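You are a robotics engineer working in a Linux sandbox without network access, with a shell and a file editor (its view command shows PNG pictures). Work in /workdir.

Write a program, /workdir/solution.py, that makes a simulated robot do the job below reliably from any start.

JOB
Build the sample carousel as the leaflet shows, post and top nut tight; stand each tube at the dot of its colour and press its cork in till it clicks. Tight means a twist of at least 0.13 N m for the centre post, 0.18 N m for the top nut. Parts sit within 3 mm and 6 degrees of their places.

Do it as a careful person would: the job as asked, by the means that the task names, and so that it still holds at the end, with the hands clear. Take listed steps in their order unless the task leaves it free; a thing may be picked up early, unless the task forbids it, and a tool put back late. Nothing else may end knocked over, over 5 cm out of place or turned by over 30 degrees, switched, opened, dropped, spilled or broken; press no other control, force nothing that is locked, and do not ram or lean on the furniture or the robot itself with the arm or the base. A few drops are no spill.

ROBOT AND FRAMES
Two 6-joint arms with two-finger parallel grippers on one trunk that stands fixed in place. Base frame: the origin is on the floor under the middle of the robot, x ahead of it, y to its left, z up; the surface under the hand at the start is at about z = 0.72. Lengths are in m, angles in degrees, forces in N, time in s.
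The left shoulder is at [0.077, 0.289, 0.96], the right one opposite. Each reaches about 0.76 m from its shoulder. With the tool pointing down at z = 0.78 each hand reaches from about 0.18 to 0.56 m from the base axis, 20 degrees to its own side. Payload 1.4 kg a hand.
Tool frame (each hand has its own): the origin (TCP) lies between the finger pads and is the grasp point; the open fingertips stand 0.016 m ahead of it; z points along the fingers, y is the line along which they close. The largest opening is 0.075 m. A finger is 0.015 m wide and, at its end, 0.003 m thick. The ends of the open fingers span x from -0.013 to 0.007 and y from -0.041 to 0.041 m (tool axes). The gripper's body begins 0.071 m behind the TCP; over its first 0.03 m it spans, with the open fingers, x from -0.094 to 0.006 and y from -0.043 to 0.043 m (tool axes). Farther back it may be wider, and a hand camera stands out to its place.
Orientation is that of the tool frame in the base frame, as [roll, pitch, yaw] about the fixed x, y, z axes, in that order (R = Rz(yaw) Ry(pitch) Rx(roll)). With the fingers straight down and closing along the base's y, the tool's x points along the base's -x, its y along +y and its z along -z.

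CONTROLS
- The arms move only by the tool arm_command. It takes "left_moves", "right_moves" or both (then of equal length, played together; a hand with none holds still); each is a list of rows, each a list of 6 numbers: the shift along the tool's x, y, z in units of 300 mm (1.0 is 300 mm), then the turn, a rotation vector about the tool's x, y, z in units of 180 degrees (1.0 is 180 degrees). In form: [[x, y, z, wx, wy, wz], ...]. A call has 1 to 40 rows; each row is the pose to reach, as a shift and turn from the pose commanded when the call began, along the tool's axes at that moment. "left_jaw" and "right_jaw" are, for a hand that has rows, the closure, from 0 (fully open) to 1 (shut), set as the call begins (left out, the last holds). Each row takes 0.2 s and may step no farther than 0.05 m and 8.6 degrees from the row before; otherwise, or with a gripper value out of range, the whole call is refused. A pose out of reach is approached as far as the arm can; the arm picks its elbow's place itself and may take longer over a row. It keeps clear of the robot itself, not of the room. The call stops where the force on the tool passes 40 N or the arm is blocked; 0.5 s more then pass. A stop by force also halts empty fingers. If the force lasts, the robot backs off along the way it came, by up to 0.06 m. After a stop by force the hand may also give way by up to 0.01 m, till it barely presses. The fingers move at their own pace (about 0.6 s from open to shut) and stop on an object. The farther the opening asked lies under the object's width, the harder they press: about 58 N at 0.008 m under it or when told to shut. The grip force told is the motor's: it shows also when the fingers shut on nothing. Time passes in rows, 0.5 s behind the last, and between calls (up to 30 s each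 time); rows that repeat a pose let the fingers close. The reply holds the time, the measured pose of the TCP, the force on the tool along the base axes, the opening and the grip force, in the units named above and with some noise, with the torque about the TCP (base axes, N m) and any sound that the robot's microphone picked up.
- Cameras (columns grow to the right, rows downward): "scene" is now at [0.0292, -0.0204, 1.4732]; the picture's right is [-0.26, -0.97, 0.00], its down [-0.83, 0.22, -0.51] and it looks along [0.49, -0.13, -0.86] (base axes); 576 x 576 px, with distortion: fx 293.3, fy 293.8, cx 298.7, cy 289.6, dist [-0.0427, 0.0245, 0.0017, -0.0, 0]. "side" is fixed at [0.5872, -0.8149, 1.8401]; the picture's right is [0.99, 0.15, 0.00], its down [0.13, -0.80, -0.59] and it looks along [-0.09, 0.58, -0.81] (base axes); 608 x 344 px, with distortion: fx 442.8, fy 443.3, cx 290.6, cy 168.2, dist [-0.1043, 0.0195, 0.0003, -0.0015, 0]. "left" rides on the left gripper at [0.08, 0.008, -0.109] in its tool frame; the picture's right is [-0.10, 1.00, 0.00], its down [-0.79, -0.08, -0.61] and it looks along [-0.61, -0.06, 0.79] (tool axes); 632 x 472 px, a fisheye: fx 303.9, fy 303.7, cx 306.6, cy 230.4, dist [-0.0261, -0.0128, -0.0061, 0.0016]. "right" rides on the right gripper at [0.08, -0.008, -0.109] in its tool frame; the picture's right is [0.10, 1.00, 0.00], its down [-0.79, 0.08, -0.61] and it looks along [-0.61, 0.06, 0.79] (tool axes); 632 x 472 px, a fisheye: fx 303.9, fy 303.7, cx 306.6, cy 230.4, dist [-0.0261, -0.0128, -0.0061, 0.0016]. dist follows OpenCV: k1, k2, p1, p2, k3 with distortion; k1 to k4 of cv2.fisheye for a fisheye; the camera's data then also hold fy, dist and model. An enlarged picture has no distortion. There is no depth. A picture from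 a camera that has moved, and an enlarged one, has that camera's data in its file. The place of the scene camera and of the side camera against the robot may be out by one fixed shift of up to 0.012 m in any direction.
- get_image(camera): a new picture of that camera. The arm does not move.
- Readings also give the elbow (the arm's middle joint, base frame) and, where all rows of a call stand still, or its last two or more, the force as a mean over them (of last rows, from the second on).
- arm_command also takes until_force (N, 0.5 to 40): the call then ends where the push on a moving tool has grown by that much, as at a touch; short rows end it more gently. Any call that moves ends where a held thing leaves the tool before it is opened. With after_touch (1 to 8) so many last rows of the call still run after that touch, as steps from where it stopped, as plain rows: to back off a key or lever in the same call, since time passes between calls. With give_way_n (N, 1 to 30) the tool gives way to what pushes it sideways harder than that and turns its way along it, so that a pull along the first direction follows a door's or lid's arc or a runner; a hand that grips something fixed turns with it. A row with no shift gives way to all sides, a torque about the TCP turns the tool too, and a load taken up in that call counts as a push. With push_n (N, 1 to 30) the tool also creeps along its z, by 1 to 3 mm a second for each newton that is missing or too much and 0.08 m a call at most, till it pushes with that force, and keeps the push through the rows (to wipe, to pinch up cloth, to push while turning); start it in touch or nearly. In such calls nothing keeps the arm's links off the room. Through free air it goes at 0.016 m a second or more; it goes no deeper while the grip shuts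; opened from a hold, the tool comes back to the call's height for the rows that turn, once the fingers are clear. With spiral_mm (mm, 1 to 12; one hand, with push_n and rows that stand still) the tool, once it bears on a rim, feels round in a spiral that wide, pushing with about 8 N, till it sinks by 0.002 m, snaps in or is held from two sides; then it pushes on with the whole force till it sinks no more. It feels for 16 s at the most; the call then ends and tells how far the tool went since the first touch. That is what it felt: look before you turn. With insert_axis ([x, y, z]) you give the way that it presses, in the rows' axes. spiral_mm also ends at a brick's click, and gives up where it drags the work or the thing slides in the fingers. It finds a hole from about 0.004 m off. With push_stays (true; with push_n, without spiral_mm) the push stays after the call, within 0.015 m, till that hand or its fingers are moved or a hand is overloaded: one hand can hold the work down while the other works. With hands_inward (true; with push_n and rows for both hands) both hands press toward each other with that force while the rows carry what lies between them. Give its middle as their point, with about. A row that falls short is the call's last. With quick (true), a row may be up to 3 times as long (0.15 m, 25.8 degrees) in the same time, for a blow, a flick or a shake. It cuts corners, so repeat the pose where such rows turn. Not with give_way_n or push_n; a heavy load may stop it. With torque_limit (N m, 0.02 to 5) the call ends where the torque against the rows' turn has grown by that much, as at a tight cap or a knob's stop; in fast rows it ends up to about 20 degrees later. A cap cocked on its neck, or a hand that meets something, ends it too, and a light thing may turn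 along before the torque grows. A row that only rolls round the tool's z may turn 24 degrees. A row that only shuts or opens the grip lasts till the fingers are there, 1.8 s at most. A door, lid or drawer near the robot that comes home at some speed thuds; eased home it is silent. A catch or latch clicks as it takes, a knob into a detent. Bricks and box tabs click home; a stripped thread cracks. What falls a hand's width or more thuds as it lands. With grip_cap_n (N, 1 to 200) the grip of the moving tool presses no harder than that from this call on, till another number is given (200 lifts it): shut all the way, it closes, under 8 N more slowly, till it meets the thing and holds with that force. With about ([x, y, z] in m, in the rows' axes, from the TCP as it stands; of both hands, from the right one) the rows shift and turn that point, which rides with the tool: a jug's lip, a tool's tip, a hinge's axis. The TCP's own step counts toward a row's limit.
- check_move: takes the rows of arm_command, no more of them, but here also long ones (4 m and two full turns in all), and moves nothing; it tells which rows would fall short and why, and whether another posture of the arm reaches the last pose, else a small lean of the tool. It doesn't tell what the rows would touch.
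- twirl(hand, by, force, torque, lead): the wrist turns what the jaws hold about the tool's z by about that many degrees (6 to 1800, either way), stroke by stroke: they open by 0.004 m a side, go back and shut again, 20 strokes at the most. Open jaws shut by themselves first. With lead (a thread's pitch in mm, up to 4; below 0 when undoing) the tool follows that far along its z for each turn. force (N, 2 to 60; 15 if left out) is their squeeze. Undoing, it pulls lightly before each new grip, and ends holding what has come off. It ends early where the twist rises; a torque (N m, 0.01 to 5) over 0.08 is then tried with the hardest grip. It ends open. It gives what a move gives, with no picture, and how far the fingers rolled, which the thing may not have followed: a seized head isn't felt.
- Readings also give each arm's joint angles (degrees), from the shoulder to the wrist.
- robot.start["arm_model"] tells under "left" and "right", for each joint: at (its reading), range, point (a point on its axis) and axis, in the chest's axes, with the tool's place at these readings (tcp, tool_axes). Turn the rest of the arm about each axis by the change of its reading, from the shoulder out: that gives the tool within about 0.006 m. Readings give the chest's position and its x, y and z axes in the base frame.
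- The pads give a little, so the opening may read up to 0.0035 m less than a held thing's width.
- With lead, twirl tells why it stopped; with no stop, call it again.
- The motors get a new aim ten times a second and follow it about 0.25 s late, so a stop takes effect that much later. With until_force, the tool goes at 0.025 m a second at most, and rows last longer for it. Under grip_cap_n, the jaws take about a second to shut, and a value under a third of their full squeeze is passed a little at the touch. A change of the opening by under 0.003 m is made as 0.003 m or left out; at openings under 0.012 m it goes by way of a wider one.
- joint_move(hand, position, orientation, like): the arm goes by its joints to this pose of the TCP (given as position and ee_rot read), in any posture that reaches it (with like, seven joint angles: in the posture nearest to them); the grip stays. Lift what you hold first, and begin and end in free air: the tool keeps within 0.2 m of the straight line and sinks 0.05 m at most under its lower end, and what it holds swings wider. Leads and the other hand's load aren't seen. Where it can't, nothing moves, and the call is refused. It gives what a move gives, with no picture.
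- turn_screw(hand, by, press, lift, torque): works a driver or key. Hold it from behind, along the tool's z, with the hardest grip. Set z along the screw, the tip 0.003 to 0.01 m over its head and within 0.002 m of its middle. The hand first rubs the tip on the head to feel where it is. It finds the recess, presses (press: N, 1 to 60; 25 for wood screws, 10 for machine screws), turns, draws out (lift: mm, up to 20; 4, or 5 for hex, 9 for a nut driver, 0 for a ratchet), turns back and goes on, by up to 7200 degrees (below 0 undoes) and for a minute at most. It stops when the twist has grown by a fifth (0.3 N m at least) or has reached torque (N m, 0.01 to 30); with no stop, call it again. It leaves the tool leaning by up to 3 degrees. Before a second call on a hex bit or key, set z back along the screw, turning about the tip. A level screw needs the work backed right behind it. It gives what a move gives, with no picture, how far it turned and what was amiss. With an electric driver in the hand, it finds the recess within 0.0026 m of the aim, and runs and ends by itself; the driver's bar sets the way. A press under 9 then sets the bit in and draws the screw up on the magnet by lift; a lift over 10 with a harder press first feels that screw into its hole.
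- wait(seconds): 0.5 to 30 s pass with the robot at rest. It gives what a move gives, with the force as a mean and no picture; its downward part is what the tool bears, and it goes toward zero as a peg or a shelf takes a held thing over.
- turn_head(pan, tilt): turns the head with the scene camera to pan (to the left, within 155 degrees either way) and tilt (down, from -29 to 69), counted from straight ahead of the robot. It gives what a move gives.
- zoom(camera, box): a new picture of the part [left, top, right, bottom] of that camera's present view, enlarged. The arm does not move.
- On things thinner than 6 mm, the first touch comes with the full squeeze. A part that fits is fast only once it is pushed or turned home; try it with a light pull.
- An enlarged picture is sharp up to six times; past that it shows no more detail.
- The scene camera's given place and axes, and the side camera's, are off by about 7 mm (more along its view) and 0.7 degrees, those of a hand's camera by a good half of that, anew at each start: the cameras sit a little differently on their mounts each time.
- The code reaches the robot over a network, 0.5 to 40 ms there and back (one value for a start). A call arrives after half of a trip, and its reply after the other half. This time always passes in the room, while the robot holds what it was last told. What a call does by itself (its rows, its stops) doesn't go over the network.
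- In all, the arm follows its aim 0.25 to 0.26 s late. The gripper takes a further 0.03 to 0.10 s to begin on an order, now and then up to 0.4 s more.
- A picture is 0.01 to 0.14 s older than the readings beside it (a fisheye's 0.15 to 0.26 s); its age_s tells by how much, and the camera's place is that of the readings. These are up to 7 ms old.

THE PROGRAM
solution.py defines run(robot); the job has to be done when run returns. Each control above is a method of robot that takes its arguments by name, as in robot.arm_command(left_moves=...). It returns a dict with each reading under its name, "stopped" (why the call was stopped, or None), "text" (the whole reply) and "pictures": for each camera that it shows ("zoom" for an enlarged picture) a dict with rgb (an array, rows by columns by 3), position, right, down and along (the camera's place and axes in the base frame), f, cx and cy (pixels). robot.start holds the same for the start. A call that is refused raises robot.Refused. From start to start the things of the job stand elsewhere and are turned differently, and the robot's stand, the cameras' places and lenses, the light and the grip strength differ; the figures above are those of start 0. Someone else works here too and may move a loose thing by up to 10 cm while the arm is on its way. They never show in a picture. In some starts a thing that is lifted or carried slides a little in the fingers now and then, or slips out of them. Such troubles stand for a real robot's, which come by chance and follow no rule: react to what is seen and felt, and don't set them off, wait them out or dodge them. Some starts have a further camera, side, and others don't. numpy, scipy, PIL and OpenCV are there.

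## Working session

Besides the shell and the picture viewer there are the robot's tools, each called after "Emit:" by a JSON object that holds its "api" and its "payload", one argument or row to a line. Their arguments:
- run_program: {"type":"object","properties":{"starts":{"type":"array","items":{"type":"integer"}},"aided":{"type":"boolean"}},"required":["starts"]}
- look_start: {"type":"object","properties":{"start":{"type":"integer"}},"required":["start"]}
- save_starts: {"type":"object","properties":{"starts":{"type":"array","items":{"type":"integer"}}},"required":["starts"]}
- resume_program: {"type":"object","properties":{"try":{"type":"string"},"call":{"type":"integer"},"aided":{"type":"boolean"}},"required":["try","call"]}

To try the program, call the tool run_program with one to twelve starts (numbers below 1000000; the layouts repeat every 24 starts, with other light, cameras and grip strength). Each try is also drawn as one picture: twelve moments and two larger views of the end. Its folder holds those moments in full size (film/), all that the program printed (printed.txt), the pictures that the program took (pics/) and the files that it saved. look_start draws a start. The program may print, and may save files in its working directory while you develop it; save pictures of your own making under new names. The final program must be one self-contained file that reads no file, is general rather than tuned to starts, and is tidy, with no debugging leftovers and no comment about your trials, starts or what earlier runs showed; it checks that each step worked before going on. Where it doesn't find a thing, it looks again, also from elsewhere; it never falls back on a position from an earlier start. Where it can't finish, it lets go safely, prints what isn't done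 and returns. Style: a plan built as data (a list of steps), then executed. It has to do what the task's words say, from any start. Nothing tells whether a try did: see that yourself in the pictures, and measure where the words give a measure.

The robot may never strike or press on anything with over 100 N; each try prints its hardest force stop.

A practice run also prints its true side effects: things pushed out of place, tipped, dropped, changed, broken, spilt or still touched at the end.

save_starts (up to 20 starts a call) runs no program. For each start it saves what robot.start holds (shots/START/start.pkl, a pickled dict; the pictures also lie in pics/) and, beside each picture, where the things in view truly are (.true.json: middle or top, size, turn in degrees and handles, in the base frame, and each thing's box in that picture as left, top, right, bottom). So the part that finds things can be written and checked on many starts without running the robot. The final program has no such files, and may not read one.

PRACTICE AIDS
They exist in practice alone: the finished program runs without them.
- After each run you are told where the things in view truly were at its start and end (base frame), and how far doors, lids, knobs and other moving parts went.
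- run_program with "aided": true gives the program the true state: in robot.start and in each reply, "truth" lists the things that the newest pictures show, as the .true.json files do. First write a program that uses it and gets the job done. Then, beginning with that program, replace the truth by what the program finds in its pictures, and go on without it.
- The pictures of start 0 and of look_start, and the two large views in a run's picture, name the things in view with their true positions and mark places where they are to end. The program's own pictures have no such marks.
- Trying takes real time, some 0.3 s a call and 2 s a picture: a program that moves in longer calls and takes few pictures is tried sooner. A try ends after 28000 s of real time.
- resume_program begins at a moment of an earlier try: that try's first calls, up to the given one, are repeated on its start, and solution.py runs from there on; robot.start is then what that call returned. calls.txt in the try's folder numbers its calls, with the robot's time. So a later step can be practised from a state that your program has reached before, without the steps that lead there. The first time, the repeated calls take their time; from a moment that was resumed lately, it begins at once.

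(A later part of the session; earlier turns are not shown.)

View /tmp/m.png

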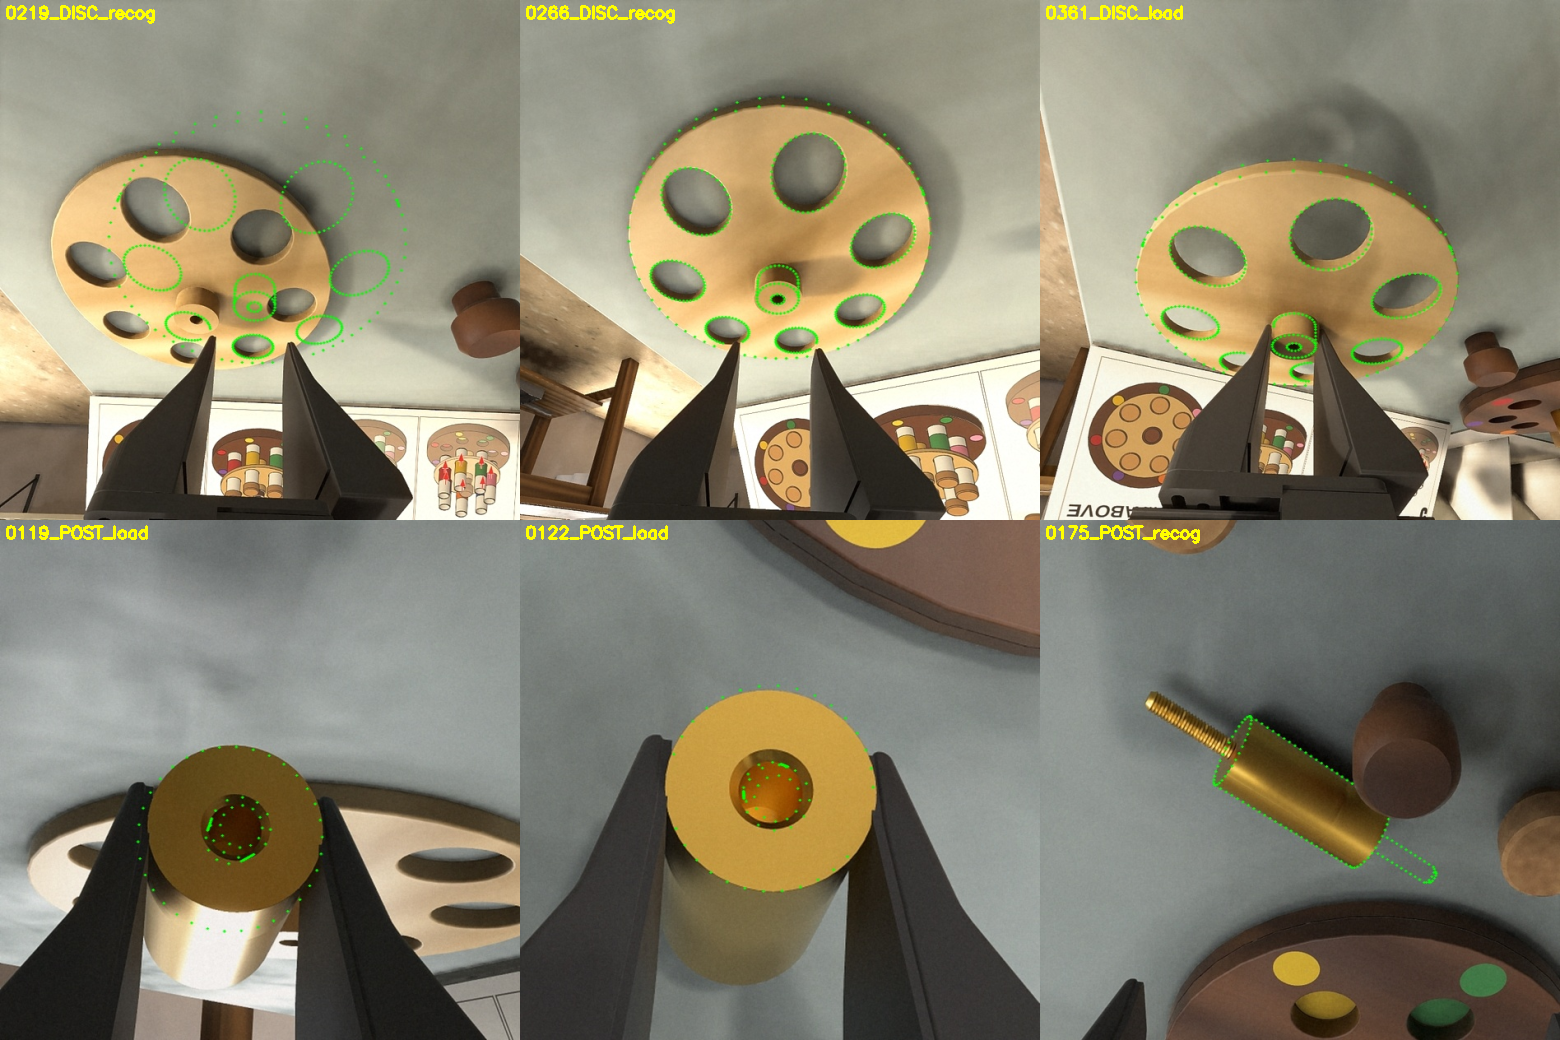

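```bash
cd /workdir; wc -l src/*.py; cat src/70_assembly.py src/80_plan.py
```

```text
   12 src/00_head.py
  124 src/10_geometry.py
   99 src/15_view.py
  238 src/20_arm.py
  252 src/25_shapes.py
  135 src/30_calibration.py
  254 src/40_world.py
  184 src/45_survey.py
  214 src/50_looking.py
  283 src/60_handling.py
  210 src/70_assembly.py
   97 src/80_plan.py
 2102 total


# ---------------------------------------------------------------------------
# Fitting the parts together
# ---------------------------------------------------------------------------

PROBES = [np.zeros(3)] * 3 + list(ring(0.0015, 0, 4))
SCREW_PUSH = 12
CORK_PUSHES = (16, 20, 23, 26, 29, 32)


@dataclass(frozen=True)
class Seat:
    """Where a part belongs on another one.

    `catches` are the heights over the seat at which its foot has to find a hole or a stud, from the top down;
    `rest` is the most by which it may stay over the seat when it has found them all.
    """

    on: str
    place: tuple
    catches: tuple
    rest: float

    def pose(self, world):
        return world.get(self.on).pose @ frame(p=self.place)

    def has(self, world, pose):
        offset = carry(inverse(self.pose(world)), pose[:3, 3])
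        return offset[2] < self.rest and length(offset[:2]) < 0.005


SEATS = {"post": Seat("base", (0, 0, 0.0206), (0.0114,), 0.006),
         "disc": Seat("base", (0, 0, 0.0706), (0.027,), 0.003),
         "nut": Seat("base", (0, 0, 0.0886), (0.009,), 0.007),
         **{f"{colour} tube": Seat("base", tuple(place), (0.0666, 0.01), 0.005)
            for colour, place in zip(COLOURS, ring(POCKET_CIRCLE, 0.01, 7))}}


def cork_seat(tube):
    return Seat(tube, (0, 0, 0.083), (0.012,), 0.006)


def see_on_carousel(world, hand, view, thing, guess, heights=(0.0,)):
    """The pose of a part, held or not, that is at one of several heights over a guess."""
    others = world.resting(thing) if thing is hand.load else in_the_way(world, hand, view, thing)
    doubt = [0.001, 0.001, 0.002, 0.015, 0.015, 0.05 if thing.shape is DISC else 1e-6]
    pose, share = sight(thing.shape, [shifted(guess, z * UP) for z in heights], view, 0.003, lambda _: doubt, others)
    if share < 0.25:
        raise Unseen(thing)
    return pose


def see_placed(world, thing, hand):
    view = see_carousel(world, hand)
    thing.pose = see_on_carousel(world, hand, view, thing, thing.pose, (0, -0.002, -0.004))


def work_in(hand, seat, azimuth, catch, guide=None):
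    """Takes the load's foot past a height over its seat at which it may catch, and tries around if it does.

    A load that passes through a hole at the height `guide` is swung about it.
    """
    def go(height, push):
        foot = height * UP + correction
        axes = None if guide is None else aligning(UP, unit(guide * UP - foot))
        hand.follow([carrying(hand, seat @ frame(axes, foot), azimuth)], push, 0.004)
        return carry(inverse(seat), load_pose(hand)[:3, 3])

    correction = np.zeros(3)
    for probe in PROBES:
        go(catch + 0.004, 0)
        offset = go(catch - 0.007, 2)
        if offset[2] < catch - 0.0035:
            return True
        go(catch + 0.011, 0)
        correction = ((correction + probe - offset) * [1, 1, 0]).clip(-0.003, 0.003)
    return False


def holes_over_pockets(world, hand, seat, lift):
    """The best of the azimuths at which the held disc's holes are over the base's pockets."""
    azimuths = np.arange(7) * 360 / 7 - heading((inverse(seat) @ carrying(hand, seat, 0) @ hand.load_pose)[:3, 0])
    return max(azimuths, key=lambda azimuth: comfort(world, hand, hand.load, carrying(hand, seat, azimuth), lift))


def bring_home(world, thing, seat):
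    """Fetches a part and lowers it into its seat; tells the hand, which still holds it, and its azimuth."""
    lift = seat.catches[0] + 0.024
    hold = fetch(world, thing, seat.pose(world), lift)
    hand, azimuth = hold.hand, hold.azimuth
    for _ in range(4):
        if thing.shape is DISC:
            azimuth = holes_over_pockets(world, hand, seat.pose(world), lift)
        world.travel(hand, shifted(carrying(hand, seat.pose(world), azimuth), lift * UP))
        see_load(hand)
        view = see_carousel(world, hand)
        if thing.shape is CORK:
            tube = world.get(seat.on)
            with suppress(Unseen):
                tube.pose = see_on_carousel(world, hand, view, tube, tube.pose)
        goal = seat.pose(world)
        if thing.shape is DISC:
            azimuth -= wrap(heading((inverse(goal) @ carrying(hand, goal, azimuth) @ hand.load_pose)[:3, 0]), 360 / 7)
        hand.slide(shifted(carrying(hand, goal, azimuth), (lift - 0.012) * UP), 0.005)
        hand.anchor()
        if all(work_in(hand, goal, azimuth, catch, guide) for catch, guide in zip(seat.catches, (None,) + seat.catches)):
            hand.follow([carrying(hand, goal, azimuth)], 3, 0.005)
            pose = load_pose(hand)
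            with suppress(Unseen):
                pose = see_on_carousel(world, hand, see_carousel(world, hand), thing, pose, (0, -0.004, 0.004, -0.008, 0.008))
            if seat.has(world, pose):
                thing.pose, hand.load_pose = pose, inverse(hand.pose) @ pose
                return hand, azimuth
        hand.follow([shifted(carrying(hand, goal, azimuth), lift * UP)])
    raise Trouble(f"the {thing.kind} does not go in")


def set_in_place(world, kind):
    """Stands a part in its seat, lets go, and looks whether it sits there."""
    thing, seat = world.get(kind), SEATS[kind]
    for _ in range(3):
        hands = vantages(world, carry(seat.pose(world), thing.shape.height / 2 * UP))
        if not seat.has(world, thing.pose):
            hand, azimuth = bring_home(world, thing, seat)
            thing.placed = True
            hand.follow([carrying(hand, frame(seat.pose(world)[:3, :3], thing.place), azimuth)], 0)
            let_go(hand)
            hands = itertools.chain([hand], hands)
        thing.placed = True
        try:
            first_sight(hands, partial(see_placed, world, thing))
        except Unseen as unseen:
            thing.placed = thing.examined = unseen.thing is not thing
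            raise
        thing.placed = seat.has(world, thing.pose)
        if thing.placed:
            return
    raise Trouble(f"the {kind} does not stay in its place")


def press_cork(world, tube):
    """Presses a cork into a tube, harder and harder until it clicks."""
    corks, seat = world.loose("cork"), cork_seat(tube)
    if any(thing.placed and thing.shape is CORK and seat.has(world, thing.pose) for thing in world.things):
        return
    if not corks:
        raise Trouble("no further cork is to be seen")
    cork = max(corks, key=lambda thing: length(thing.place - world.get("base").place))
    hand, azimuth = bring_home(world, cork, seat)
    pose = carrying(hand, seat.pose(world), azimuth)
    for push in CORK_PUSHES:
        if hand.holds and not hand.clicked:
            with suppress(Stopped):
                hand.follow([pose], push, 0.008)
                hand.pause()
    cork.pose, cork.placed = seat.pose(world), hand.clicked
    hand.follow([pose], 0)
    if not cork.placed:
        raise Trouble(f"the cork of the {tube} does not click")
    let_go(hand)


def longest_stroke(world, thing):
    """Hand and tool poses of the longest clockwise turn that a hand can give a standing part."""
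    options = []
    for hand, lean in itertools.product(world.hands, WORKING_LEANS[1:]):
        azimuths = hand.bearing(thing.place) + np.arange(100, -101, -10)
        poses = [GRIPS[thing.shape].pose(frame(p=thing.place), azimuth, lean) for azimuth in azimuths]
        for good, run in itertools.groupby(poses, lambda pose: comfort(world, hand, thing, pose) > 5):
            run = list(run)
            if good and len(run) > 3:
                options.append((10 * len(run) - 2 * lean, hand, [shifted(pose, -thing.place) for pose in run]))
    if not options:
        raise Trouble(f"no hand can turn the {thing.kind}")
    return max(options, key=lambda option: option[0])[1:]


def turn_once(hand, thing, arc, twist):
    """One stroke along the poses of an arc, pressing down so that the base stays; True if it met the twist."""
    close_on(hand, thing)
    hand.follow(arc[:1], SCREW_PUSH)
    at, resisted = 0, 0
    while at < len(arc) - 1 and resisted < 2:
        ahead = arc[at + 1:at + (2 if resisted else 4)]
        hand.follow(ahead, SCREW_PUSH, turn=5.1)
        at += len(ahead)
        resisted = resisted + 1 if hand.torque[2] > twist else 0
    hand.follow([arc[at]], 0)
    hand.jaws(GRIPS[thing.shape].opening)
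    if resisted < 2:
        hand.follow(arc[at - 1::-1], step=0.03, turn=8.4)
    return resisted == 2


def tighten(world, kind, twist):
    """Screws a part down in strokes until it sits on its seat and resists with more than the twist."""
    thing, seat = world.get(kind), SEATS[kind]
    hand, arc = longest_stroke(world, thing)
    hover, tight = headroom(thing.shape) * UP, False
    for _ in range(14):
        world.travel(hand, shifted(arc[0], thing.place + hover), GRIPS[thing.shape].opening)
        see_placed(world, thing, hand)
        if tight and thing.place[2] - seat.pose(world)[2, 3] < 0.001:
            return
        poses = [shifted(pose, np.r_[seat.pose(world)[:2, 3], thing.place[2]]) for pose in arc]
        reach_down(hand, poses[0])
        tight = any(turn_once(hand, thing, poses, twist) for _ in range(4))
        hand.rise(hover[2])
    raise Trouble(f"the {kind} does not get tight")


# ---------------------------------------------------------------------------
# The plan
# ---------------------------------------------------------------------------

PATIENCE = 8  # failures in a row


@dataclass(frozen=True)
class Step:
    """Steps of one stage may be done in any order."""

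    stage: int
    text: str
    part: str
    action: callable


TUBES = [f"{colour} tube" for colour in COLOURS]
PLAN = [Step(0, "find the parts", "base", get_to_know),
        Step(1, "make room around the base", "cork", make_room),
        Step(2, "stand the post on the base's stud", "post", partial(set_in_place, kind="post")),
        Step(3, "tighten the post", "post", partial(tighten, kind="post", twist=0.24)),
        Step(4, "slide the disc onto the post", "disc", partial(set_in_place, kind="disc")),
        Step(5, "set the top nut on the post", "nut", partial(set_in_place, kind="nut")),
        Step(6, "tighten the top nut", "nut", partial(tighten, kind="nut", twist=0.28)),
        *[Step(7, f"stand the {tube} at its dot", tube, partial(set_in_place, kind=tube)) for tube in TUBES],
        *[Step(8, f"press a cork into the {tube}", "cork", partial(press_cork, tube=tube)) for tube in TUBES]]


def next_step(world, steps, failures):
    """Of the earliest stage, the step whose part is nearest; one that keeps failing lets the others go first."""
    def distance(step):
        return min((length(thing.place - hand.root) for thing in world.loose(step.part) for hand in world.hands), default=0)

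    return min(steps, key=lambda step: (step.stage, failures[step] // 2, distance(step)))


def withdraw(world, hand):
    """Parks a hand, empty and open: what it still holds stays in its seat or goes onto the table."""
    if hand.load is None and gap(hand.read, parking(hand))[0] < 0.02:
        return
    with suppress(Stopped):
        hand.pause()
    if hand.holds and not hand.load.placed:
        set_aside(world, hand)
    if hand.load and not hand.load.placed:
        world.things.remove(hand.load)
    hand.load = None
    hand.jaws(max(hand.opening + 0.008, 0.036))
    hand.rise(max(0.0, OVER_ALL - hand.pose[2, 3]))
    world.park(hand)


def recover(world, step, attempt):
    """After a failed step: frees the hands and looks at the whole table again."""
    world.may_lie.add(step.part)
    for hand in world.hands:
        withdraw(world, hand)
    if world.things:
        look_again(world, (0.0, 0.05, -0.04)[attempt % 3])


def execute(world, plan, troubles):
    """Works off a plan, and tells the steps that are not done."""
    steps, failures = list(plan), dict.fromkeys(plan, 0)
    step, in_a_row = None, 0
    while steps and in_a_row < PATIENCE:
        try:
            if in_a_row:
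                recover(world, step, sum(failures.values()))
            step = next_step(world, steps, failures)
            step.action(world)
        except troubles as trouble:
            print(f"trouble with '{step.text}': {trouble}")
            failures[step] += 1
            in_a_row += 1
            for hand in world.hands:
                hand.snags.append(hand.goal)
        else:
            print("done:", step.text)
            steps.remove(step)
            in_a_row = 0
    return steps


def run(robot):
    world, troubles = World([Hand(robot, side) for side in ("left", "right")]), (Trouble, robot.Refused)
    undone = execute(world, PLAN, troubles)
    for hand in world.hands:
        try:
            withdraw(world, hand)
        except troubles as trouble:
            print(f"the {hand.side} hand stays where it is: {trouble}")
    for step in undone:
        print("not done:", step.text)
```

```bash
cd /workdir; cat src/60_handling.py src/50_looking.py
```

```text
# ---------------------------------------------------------------------------
# Choosing grips
# ---------------------------------------------------------------------------

LEANS = (0, 8, 16, 24, 32, 40, 48, 52, 56, 60, 64, 68, 72, 76, 84, 92, 100, 110, 120,
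         -8, -16, -24, -32, -40, -44, -52, -60, -68, -76, -84, -92, -100, -110, -120)
WORKING_LEANS = (0, 8, 16, 24, 32, 40)
GOOD_HOLD = 15


@dataclass(frozen=True)
class Grip:
    """A point of the pads, `ahead` of the TCP, meets the part's axis at `height`, where the part is `width` wide."""

    height: float
    ahead: float
    width: float
    force: float

    @property
    def opening(self):
        return self.width + 0.011

    def pose(self, part, azimuth, lean):
        """The tool's pose on a part; azimuth and lean count in the part's frame."""
        axes = tool_axes(azimuth, lean)
        return part @ frame(axes, self.height * UP - self.ahead * axes[:, 2])


GRIPS = {POST: Grip(0.040, 0.009, 0.022, 40), DISC: Grip(0.015, 0.009, 0.021, 40), NUT: Grip(0.0235, 0.005, 0.030, 34),
         TUBE: Grip(0.079, 0.009, 0.025, 30), CORK: Grip(0.019, 0.005, 0.030, 40)}


@dataclass(frozen=True)
class Hold:
    hand: Hand
    lean: float
    azimuth: float
    mark: float


def headroom(shape):
    """How far over a grip the fingertips are well clear of the part."""
    return shape.height - GRIPS[shape].height + 0.03


def comfort(world, hand, thing, pose, lift=0.0):
    """A mark for a tool pose on a part, from the room around it and in the joints; -inf if it will not do."""
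    if pose[2, 2] > -0.3 or hand.slack(hand.joints(pose)) < -5:
        return -math.inf
    poses = [pose, shifted(pose, max(lift, headroom(thing.shape)) * UP)]
    postures = [hand.posture(at) for at in poses]
    slack = min(map(hand.slack, postures))
    room = world.clearance(hand, poses, GRIPS[thing.shape].opening, [thing], postures=postures) if slack > 4 else 0.0
    if room < 0.003:
        return -math.inf
    joints = postures[0]
    wrist_play = math.exp(-((180 - joints[1:4].sum()) / 8) ** 2)  # a wrist that hangs straight down is loose
    return (min(room, 0.012) * 1000 + min(slack, 15) / 2 - abs(joints[5]) / 30 + 12 * (-pose[2, 2] - 1)
            - 3 * wrist_play - 10 * hand.snagged(pose))


def best_hold(world, hand, thing, pose, lean, lift=0.0):
    """The best way for a hand to hold a part that is at a pose, with a given lean."""
    azimuths = heading(-pose[2]) + np.arange(0, 360, 10)
    marks = [comfort(world, hand, thing, GRIPS[thing.shape].pose(pose, azimuth, lean), lift) for azimuth in azimuths]
    return Hold(hand, lean, azimuths[np.argmax(marks)], max(marks))


class Station:
    """A pose at which a part is taken or left."""

    def __init__(self, world, thing, pose, leans=LEANS, lift=0.0):
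        self.world, self.pose, self.leans = world, pose, leans
        self.hold = lru_cache(None)(lambda hand, lean: best_hold(world, hand, thing, pose, lean, lift))

    def link(self, other):
        """A good hold here that also serves at the other station, with the worse of both marks."""
        best = Hold(None, 0, 0, -math.inf)
        for lean, hand in itertools.product(self.leans, self.world.hands):
            if best.mark < GOOD_HOLD and lean in other.leans:
                hold = self.hold(hand, lean)
                if hold.mark > best.mark and other.hold(hand, lean).mark > best.mark:
                    best = replace(hold, mark=min(hold.mark, other.hold(hand, lean).mark))
        return best


def free_spots(world, thing):
    """Places on the bare table with room for the part, the roomiest first."""
    points = np.c_[world.bare, np.full(len(world.bare), TABLE + 0.02)]
    room = world.apart(np.c_[points, np.zeros(len(points))], [thing]) - thing.shape.radius
    spots = []
    for i in np.argsort(-room):
        if room[i] > 0.014 and all(length(points[i] - spot) > 0.03 for spot in spots):
            spots.append(points[i])
    return spots


def next_move(world, thing, seat):
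    """How to take a part, and the station to which: its seat, or else one from which it gets there in two or three."""
    here = Station(world, thing, thing.pose)
    direct = here.link(seat)
    if direct.mark > 4:
        return direct, seat
    kind, spots = KINDS[thing.kind], free_spots(world, thing)
    standing = [Station(world, thing, resting_poses(kind, spot)[0]) for spot in spots]

    def onward(start):
        marks = ((min(start.link(then).mark, seat.link(then).mark), then) for then in standing if seat.link(then).hand)
        return best_of(marks, 9)

    def options():
        yield direct.mark + 3, seat
        yield onward(here)
        for spot in () if thing.upright else spots[:9]:
            for pose in resting_poses(kind, spot, 30)[1:]:
                via = Station(world, thing, pose)
                if world.apart(thing.balls(pose), [thing]).min() > 0.015 and here.link(via).hand:
                    yield min(here.link(via).mark, onward(via)[0]) - 2, via

    mark, station = best_of(options(), min(4.0, here.link(here).mark - 2))
    if mark == -math.inf:
        raise Trouble(f"no grip takes the {thing.kind} toward its place")
    return here.link(station), station


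# ---------------------------------------------------------------------------
# Taking a part, and putting it down
# ---------------------------------------------------------------------------

def load_pose(hand):
    return hand.pose @ hand.load_pose


def lean_on_load(hand):
    return math.degrees(math.atan2(-hand.load_pose[0, 2], -hand.load_pose[2, 2]))


def carrying(hand, goal, azimuth):
    """The tool's pose in which the load has its foot at the goal and stands along its axis."""
    axes = tool_axes(azimuth, lean_on_load(hand))
    axes = aligning(axes @ hand.load_pose[:3, 2], UP) @ axes
    return goal @ frame(axes, -axes @ hand.load_pose[:3, 3])


def see_load(hand):
    """Measures how the load sits in the fingers, where it may have slid or swung."""
    shape, held = hand.load.shape, hand.load_pose
    view = hand.look(np.r_[shape.hull(load_pose(hand), 0.006), shape.hull(shifted(load_pose(hand), -0.015 * UP))])
    if not hand.holds:
        raise Trouble(f"the {hand.load.kind} has slipped out of the fingers")
    down, pivot = -view.tool[2, :3] * [1, 0, 1], GRIPS[shape].ahead * UP
    guesses = [view.tool @ turned(shifted(held, slide * down), about([0, 1, 0], swing), pivot)
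               for swing in (0, -7, 7, -14, 14) for slide in (0, -0.004, 0.004, 0.008, 0.012, 0.016, 0.02)]
    doubt = [0.002] * 3 + [0.03, 0.03, 0.05 if shape is DISC else 1e-6]
    pose, share = sight(shape, guesses, view, 0.004, lambda _: doubt)
    if share < 0.25:
        raise Unseen(hand.load)
    hand.load_pose = inverse(view.tool) @ pose


def reach_down(hand, pose):
    """Lowers the open fingers from over a part to their grip on it."""
    hand.anchor()
    hand.follow([shifted(pose, (hand.pose[2, 3] - pose[2, 3] - 0.008) * UP), shifted(pose, 0.006 * UP)])
    if gap(hand.pose, hand.goal)[0] > 0.011:
        raise Trouble(f"something holds the {hand.side} hand back")
    hand.slide(pose, 0.003)
    hand.settle(pose, 0.0015)


def close_on(hand, thing):
    grip = GRIPS[thing.shape]
    hand.jaws(0, grip_cap_n=grip.force)
    if not -0.004 < hand.opening - grip.width < 0.002:
        raise Trouble(f"the fingers missed the {thing.kind}")


def let_go(hand):
    """Opens the fingers and takes them straight up off the part."""
    thing, hand.load = hand.load, None
    hand.jaws(GRIPS[thing.shape].opening)
    hand.rise(headroom(thing.shape))


def lift_clear(world, hand, least=0.0):
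    """Raises the hand straight up until its load is clear of what it stood in; else leaves the load there."""
    def room(height):
        return world.apart(hand.load.balls(shifted(load_pose(hand), height * UP))).min()

    start, thing = hand.pose, hand.load
    with suppress(Stopped):
        hand.rise(next((height for height in np.arange(least, 0.1, 0.01) if room(height - 0.012) > 0.003), 0.1))
    if room(0) < 0.001:
        if hand.holds:
            hand.slide(start, 0.005)
        thing.pose = load_pose(hand)
        let_go(hand)
        raise Trouble(f"the {thing.kind} does not come free")


def pick(world, thing, hold):
    """Takes a part and lifts it; False if a closer look shows that the hold does not serve."""
    hand, grip = hold.hand, GRIPS[thing.shape]
    world.travel(hand, shifted(grip.pose(thing.pose, hold.azimuth, hold.lean), headroom(thing.shape) * UP), grip.opening)
    seen = recognise(world, thing, [thing.pose], hand)
    if comfort(world, hand, thing, grip.pose(thing.pose, hold.azimuth, hold.lean)) == -math.inf:
        return False
    reach_down(hand, grip.pose(seen, hold.azimuth, hold.lean))
    close_on(hand, thing)
    hand.load, hand.load_pose, hand.clicked = thing, inverse(hand.pose) @ seen, False
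    lift_clear(world, hand, 0.04)
    see_load(hand)
    return True


def put_down(world, hand, goal, azimuth):
    """Leaves the load on the table."""
    world.travel(hand, shifted(carrying(hand, goal, azimuth), 0.03 * UP))
    with suppress(Unseen):
        see_load(hand)
    pose = carrying(hand, goal, azimuth)
    hand.slide(shifted(pose, 0.01 * UP))
    hand.anchor()
    hand.follow([pose], 4.5, 0.004)
    hand.follow([shifted(pose, (hand.pose[2, 3] - pose[2, 3]) * UP)], 1)
    left = load_pose(hand)
    hand.load.pose = frame(aligning(left[:3, 2], goal[:3, 2]) @ left[:3, :3], np.r_[left[:2, 3], goal[2, 3]])
    let_go(hand)


def set_aside(world, hand):
    """Puts the load down wherever there is room, standing if that can be."""
    lift_clear(world, hand, 0.01)
    thing = hand.load
    poses = [pose for spot in free_spots(world, thing)[:10] for pose in resting_poses(KINDS[thing.kind], spot, 45)]
    options = [(best_hold(world, hand, thing, pose, lean_on_load(hand)), pose) for pose in poses]
    for hold, pose in sorted(options, key=lambda option: -option[0].mark - 20 * option[1][2, 2])[:5]:
        if world.way(hand, shifted(carrying(hand, pose, hold.azimuth), 0.03 * UP), hand.opening):
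            return put_down(world, hand, pose, hold.azimuth)
    raise Trouble(f"there is no room to put the {thing.kind} down")


def relay(world, thing, hold, station):
    if pick(world, thing, hold):
        put_down(world, hold.hand, station.pose, station.hold(hold.hand, hold.lean).azimuth)


def fetch(world, thing, seat, lift):
    """Takes a part in a grip that serves at its seat, by way of other places if need be; tells the hold there."""
    if thing.kind in world.may_lie and not thing.examined:
        examine(world, thing)
    for _ in range(6):
        final = Station(world, thing, seat, WORKING_LEANS, lift)
        hold, station = next_move(world, thing, final)
        if station is not final:
            relay(world, thing, hold, station)
        elif pick(world, thing, hold):
            return final.hold(hold.hand, hold.lean)
    raise Trouble(f"the {thing.kind} does not get to its place")


def hemmed_in(world, cork, pose):
    """Whether a cork at a pose would be hard to take once the tubes stand in the carousel."""
    later = copy.copy(world)
    later.things = [thing for thing in world.things if thing.shape is CORK]
    later.things.append(Thing("carousel", FINISHED_CAROUSEL, world.get("base").pose))
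    station = Station(later, cork, pose)
    return station.link(station).mark < 6


def make_room(world):
    """Moves the corks that the finished carousel would hem in to roomier places."""
    for cork in world.loose("cork"):
        if hemmed_in(world, cork, cork.pose):
            here = Station(world, cork, cork.pose)
            stations = (Station(world, cork, resting_poses(KINDS["cork"], spot)[0]) for spot in free_spots(world, cork))
            _, station = best_of(((here.link(there).mark, there) for there in stations
                                  if not hemmed_in(world, cork, there.pose)), 9)
            if station:
                relay(world, cork, here.link(station), station)


# ---------------------------------------------------------------------------
# Getting to know the table
# ---------------------------------------------------------------------------

# x, y (to the hand's own side), z, azimuth (likewise) and lean of the tool for the wide views
LOOKOUTS = ((0.27, 0.26, 1.0, 0, 6), (0.36, 0.26, 1.04, 0, 18), (0.42, 0.21, 1.04, -30, 12),
            (0.42, 0.11, 1.05, 10, 22), (0.31, 0.08, 1.0, 0, 6))


def lookouts(world, hand, aside=0.0):
    """Takes the hand to each of the lookouts that it can reach, shifted outward by `aside`."""
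    for x, y, z, azimuth, lean in LOOKOUTS:
        for more in (0, 4, 8, 12):
            pose = frame(tool_axes(azimuth * hand.sign, lean + more), [x, (y + aside) * hand.sign, z])
            if hand.slack(hand.posture(pose)) > 5 and world.way(hand, pose, FULL_OPENING):
                world.travel(hand, pose, FULL_OPENING)
                yield
                break


def find_base(world):
    for hand in world.hands:
        pose = spot_base(hand.look())
        if pose is not None:
            return pose
    for hand in world.hands:
        for _ in lookouts(world, hand):
            pose = spot_base(hand.look())
            if pose is not None:
                return pose
    raise Trouble("the carousel's base is not to be seen")


def telling_viewpoint(world, hand, calibration):
    """The free viewpoint of the base that would improve the arm's calibration most."""
    target, options = calibration.base[:3, 3] + BASE_TOP * UP, []
    for turn, lean, roll, distance in itertools.product(range(-60, 61, 20), range(0, 51, 10), (-50, 0, 50),
                                                        (0.27, 0.32, 0.38)):
        pose = viewpoint(hand, target, tool_axes(hand.bearing(target) + turn, lean, roll), distance, 14)
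        if length(pose[:2, 3]) < length(target[:2]) - 0.03 and pose[2, 3] > world.floor + 0.03:
            read = hand.to_read(pose)
            if hand.slack(hand.joints(read)) > 9:
                options.append((calibration.news(hand, read), pose))
    for _, pose in sorted(options, key=lambda option: -option[0]):
        if world.clearance(hand, [pose], FULL_OPENING) > 0.005 and world.way(hand, pose, FULL_OPENING):
            return pose
    raise Trouble(f"the {hand.side} hand finds no place from which to look at the base")


def calibrate(world):
    """Calibrates both arms on the base and takes the wide views."""
    calibration, views = Calibration(world.hands, find_base(world)), []

    def measure(hand, margin):
        view = hand.look(BASE.hull(calibration.base, margin))
        sighting = sight_base(view)
        if sighting is not None:
            calibration.add(hand, view.read, sighting)
        return sighting is not None

    for hand in world.hands:
        seen = 0
        for attempt in range(12):
            world.travel(hand, telling_viewpoint(world, hand, calibration), FULL_OPENING)
            seen += measure(hand, 0.005 if seen > 1 else 0.02 + 0.005 * attempt)
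            if seen == 7:
                break
        else:
            raise Trouble(f"the {hand.side} camera does not see the base well")
        own = []
        for _ in lookouts(world, hand):
            own.append(hand.look())
            if own[-1].shows(own[-1].project(ring(DOT_CIRCLE, BASE_TOP, 7, calibration.base[:3, 3]))).all():
                measure(hand, 0.005)
        locate_fingers(hand, own)
        views += [(hand, view) for view in own]
    for hand, view in views:
        hand.locate(view)
    world.things.append(Thing("base", BASE, calibration.base, placed=True))
    return [view for _, view in views]


def take_stock(world, views):
    """Finds all loose parts in the wide views. Those that have not moved keep their closer measured poses."""
    survey = Survey(views, world.get("base").pose)
    known = [thing for thing in world.things if thing.examined and not thing.placed]
    built = [thing for thing in world.things
             if thing.placed or thing in known and thing.upright and thing.place[2] > TABLE + 0.008]
    wanted = {name: kind.count - sum(thing.kind == name for thing in built) for name, kind in KINDS.items()}
    world.things = list(built)
    for thing, _ in survey.find(wanted, built, world.may_lie, world.misses):
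        same = [old for old in known if old.kind == thing.kind and length(old.place - thing.place) < 0.008]
        world.things.append(same[0] if same else thing)
    world.clutter = survey.clutter(world.things)
    world.fence(survey.table_yaw())
    world.bare = np.r_[world.bare, survey.bare(world.things)]


def get_to_know(world):
    take_stock(world, calibrate(world))


def vantages(world, target):
    """Takes a hand to one good view of a point after the other."""
    for turns in ((0, -20, 20), (45, 65), (-45, -65)):
        for hand in sorted(world.hands, key=lambda hand: length(hand.root - target)):
            for lean, turn, distance in itertools.product((15, 0, 30, 45, -15), turns, (0.28, 0.34, 0.4)):
                pose = viewpoint(hand, target, tool_axes(hand.bearing(target) + turn, lean), distance, 18)
                if hand.slack(hand.posture(pose)) > 6 and hand.snagged(pose) < 0.3:
                    if world.clearance(hand, [pose], FULL_OPENING) > 0.01 and world.way(hand, pose, FULL_OPENING):
                        world.travel(hand, pose, FULL_OPENING)
                        yield hand
                        break


def first_sight(hands, look):
    """What look tells for the first of the hands that sees what it looks for."""
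    trouble = Trouble("no hand gets a free view")
    for hand in hands:
        try:
            return look(hand)
        except Unseen as unseen:
            trouble = unseen
    raise trouble


def recognise(world, thing, guesses, hand):
    """Looks for a resting part near the guessed poses. Notes where it is, and tells its pose as this hand sees it."""
    shape, others = thing.shape, world.resting(thing)
    for radius in (0.012, 0.025):
        view = hand.look(np.concatenate([shape.hull(guess, radius) for guess in guesses]))
        pose, share = sight(shape, guesses, view, radius, partial(doubt_at_rest, shape), others)
        if share > 0.25:
            if not thing.examined and abs(pose[2, 2]) < 0.5:
                pose = right_way_round(shape, pose, KINDS[thing.kind].middle, view, doubt_at_rest(shape, pose), others)
            like = max(guesses, key=lambda guess: guess[:3, 2] @ pose[:3, 2])
            thing.pose, thing.examined = shifted(pose, (like[2, 3] - pose[2, 3]) * UP), True
            return pose
    thing.examined = False
    world.misses.append((thing.kind, thing.place))
    raise Unseen(thing)


def examine(world, thing):
    """A closer look at a part that may lie: the wide views do not tell its ends apart."""
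    kind = KINDS[thing.kind]
    middle = carry(thing.pose, kind.middle * UP)
    look = partial(recognise, world, thing, [thing.pose] + resting_poses(kind, middle, 10))
    first_sight(itertools.islice(vantages(world, middle), 1), look)


def in_the_way(world, hand, view, *ignore):
    """The things that may hide others in a view."""
    held = [Thing(hand.load.kind, hand.load.shape, view.tool @ hand.load_pose)] if hand.load else []
    return world.resting(*ignore) + held


def by_colour(base, view, others):
    """Of the base's seven poses that look alike but for the dots' colours, the one that the view shows."""
    dots = carry(base, ring(DOT_CIRCLE, BASE_TOP, 7))
    pixels = view.project(dots)
    shown = view.shows(pixels, 4) & ~gripper_hides(view, dots)
    for other in others:
        shown &= ~other.shape.hides(other.pose, dots, view.camera[:3, 3], 0.003)
    hues = hue_saturation(sample(view.smooth(3), pixels))[0]
    misses = [np.abs(wrap(hues - np.roll(list(HUES.values()), step)))[shown].clip(0, 40).sum() + 25 * bool(step)
              for step in range(7)]
    return base @ frame(about(UP, np.argmin(misses) * 360 / 7))


def carousel(world):
    """The base and, once it is on, the disc; and their common shape."""
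    fixed = [thing for thing in world.things if thing.placed and thing.shape in (BASE, DISC)]
    return fixed, Stack([(thing.shape, inverse(fixed[0].pose) @ thing.pose) for thing in fixed])


def move_carousel(world, pose):
    """Notes a new pose of the base; all that is built so far goes with it."""
    before = world.get("base").pose
    turn = about(UP, heading(pose[:3, 0]) - heading(before[:3, 0]))
    for thing in world.things:
        if thing.placed:
            thing.pose = shifted(turned(thing.pose, turn, before[:3, 3]), pose[:3, 3] - before[:3, 3])


def see_carousel(world, hand, radius=0.008):
    """Measures where the carousel stands, and tells the view."""
    base, (fixed, stack) = world.get("base"), carousel(world)
    view = hand.look(np.concatenate([thing.shape.hull(thing.pose, radius / 2) for thing in world.things if thing.placed]))
    others = in_the_way(world, hand, view, *fixed)

    def fits():
        for yaws, reach in (([0], radius), (range(-24, 25, 4), radius), (range(-24, 25, 6), 2.5 * radius)):
            guesses = [base.pose @ frame(about(UP, yaw)) for yaw in yaws]
            yield sight(stack, guesses, view, reach, lambda _: [0.005] * 3 + [0.004, 0.004, 0.1], others)[::-1]

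    share, pose = best_of(fits(), 0.5)
    if share < 0.34:
        raise Unseen(base)
    move_carousel(world, pose)
    move_carousel(world, by_colour(base.pose, view, in_the_way(world, hand, view, base)))
    return view


def look_again(world, aside):
    """Finds the carousel and the loose parts anew."""
    world.floor = OVER_ALL
    views = [hand.look() for hand in world.hands for _ in lookouts(world, hand, aside)]
    base = world.get("base")
    move_carousel(world, search(carousel(world)[1], base.pose, views, 0.11)[0])
    first_sight(vantages(world, base.place + 0.04 * UP), partial(see_carousel, world, radius=0.014))
    take_stock(world, views)
```

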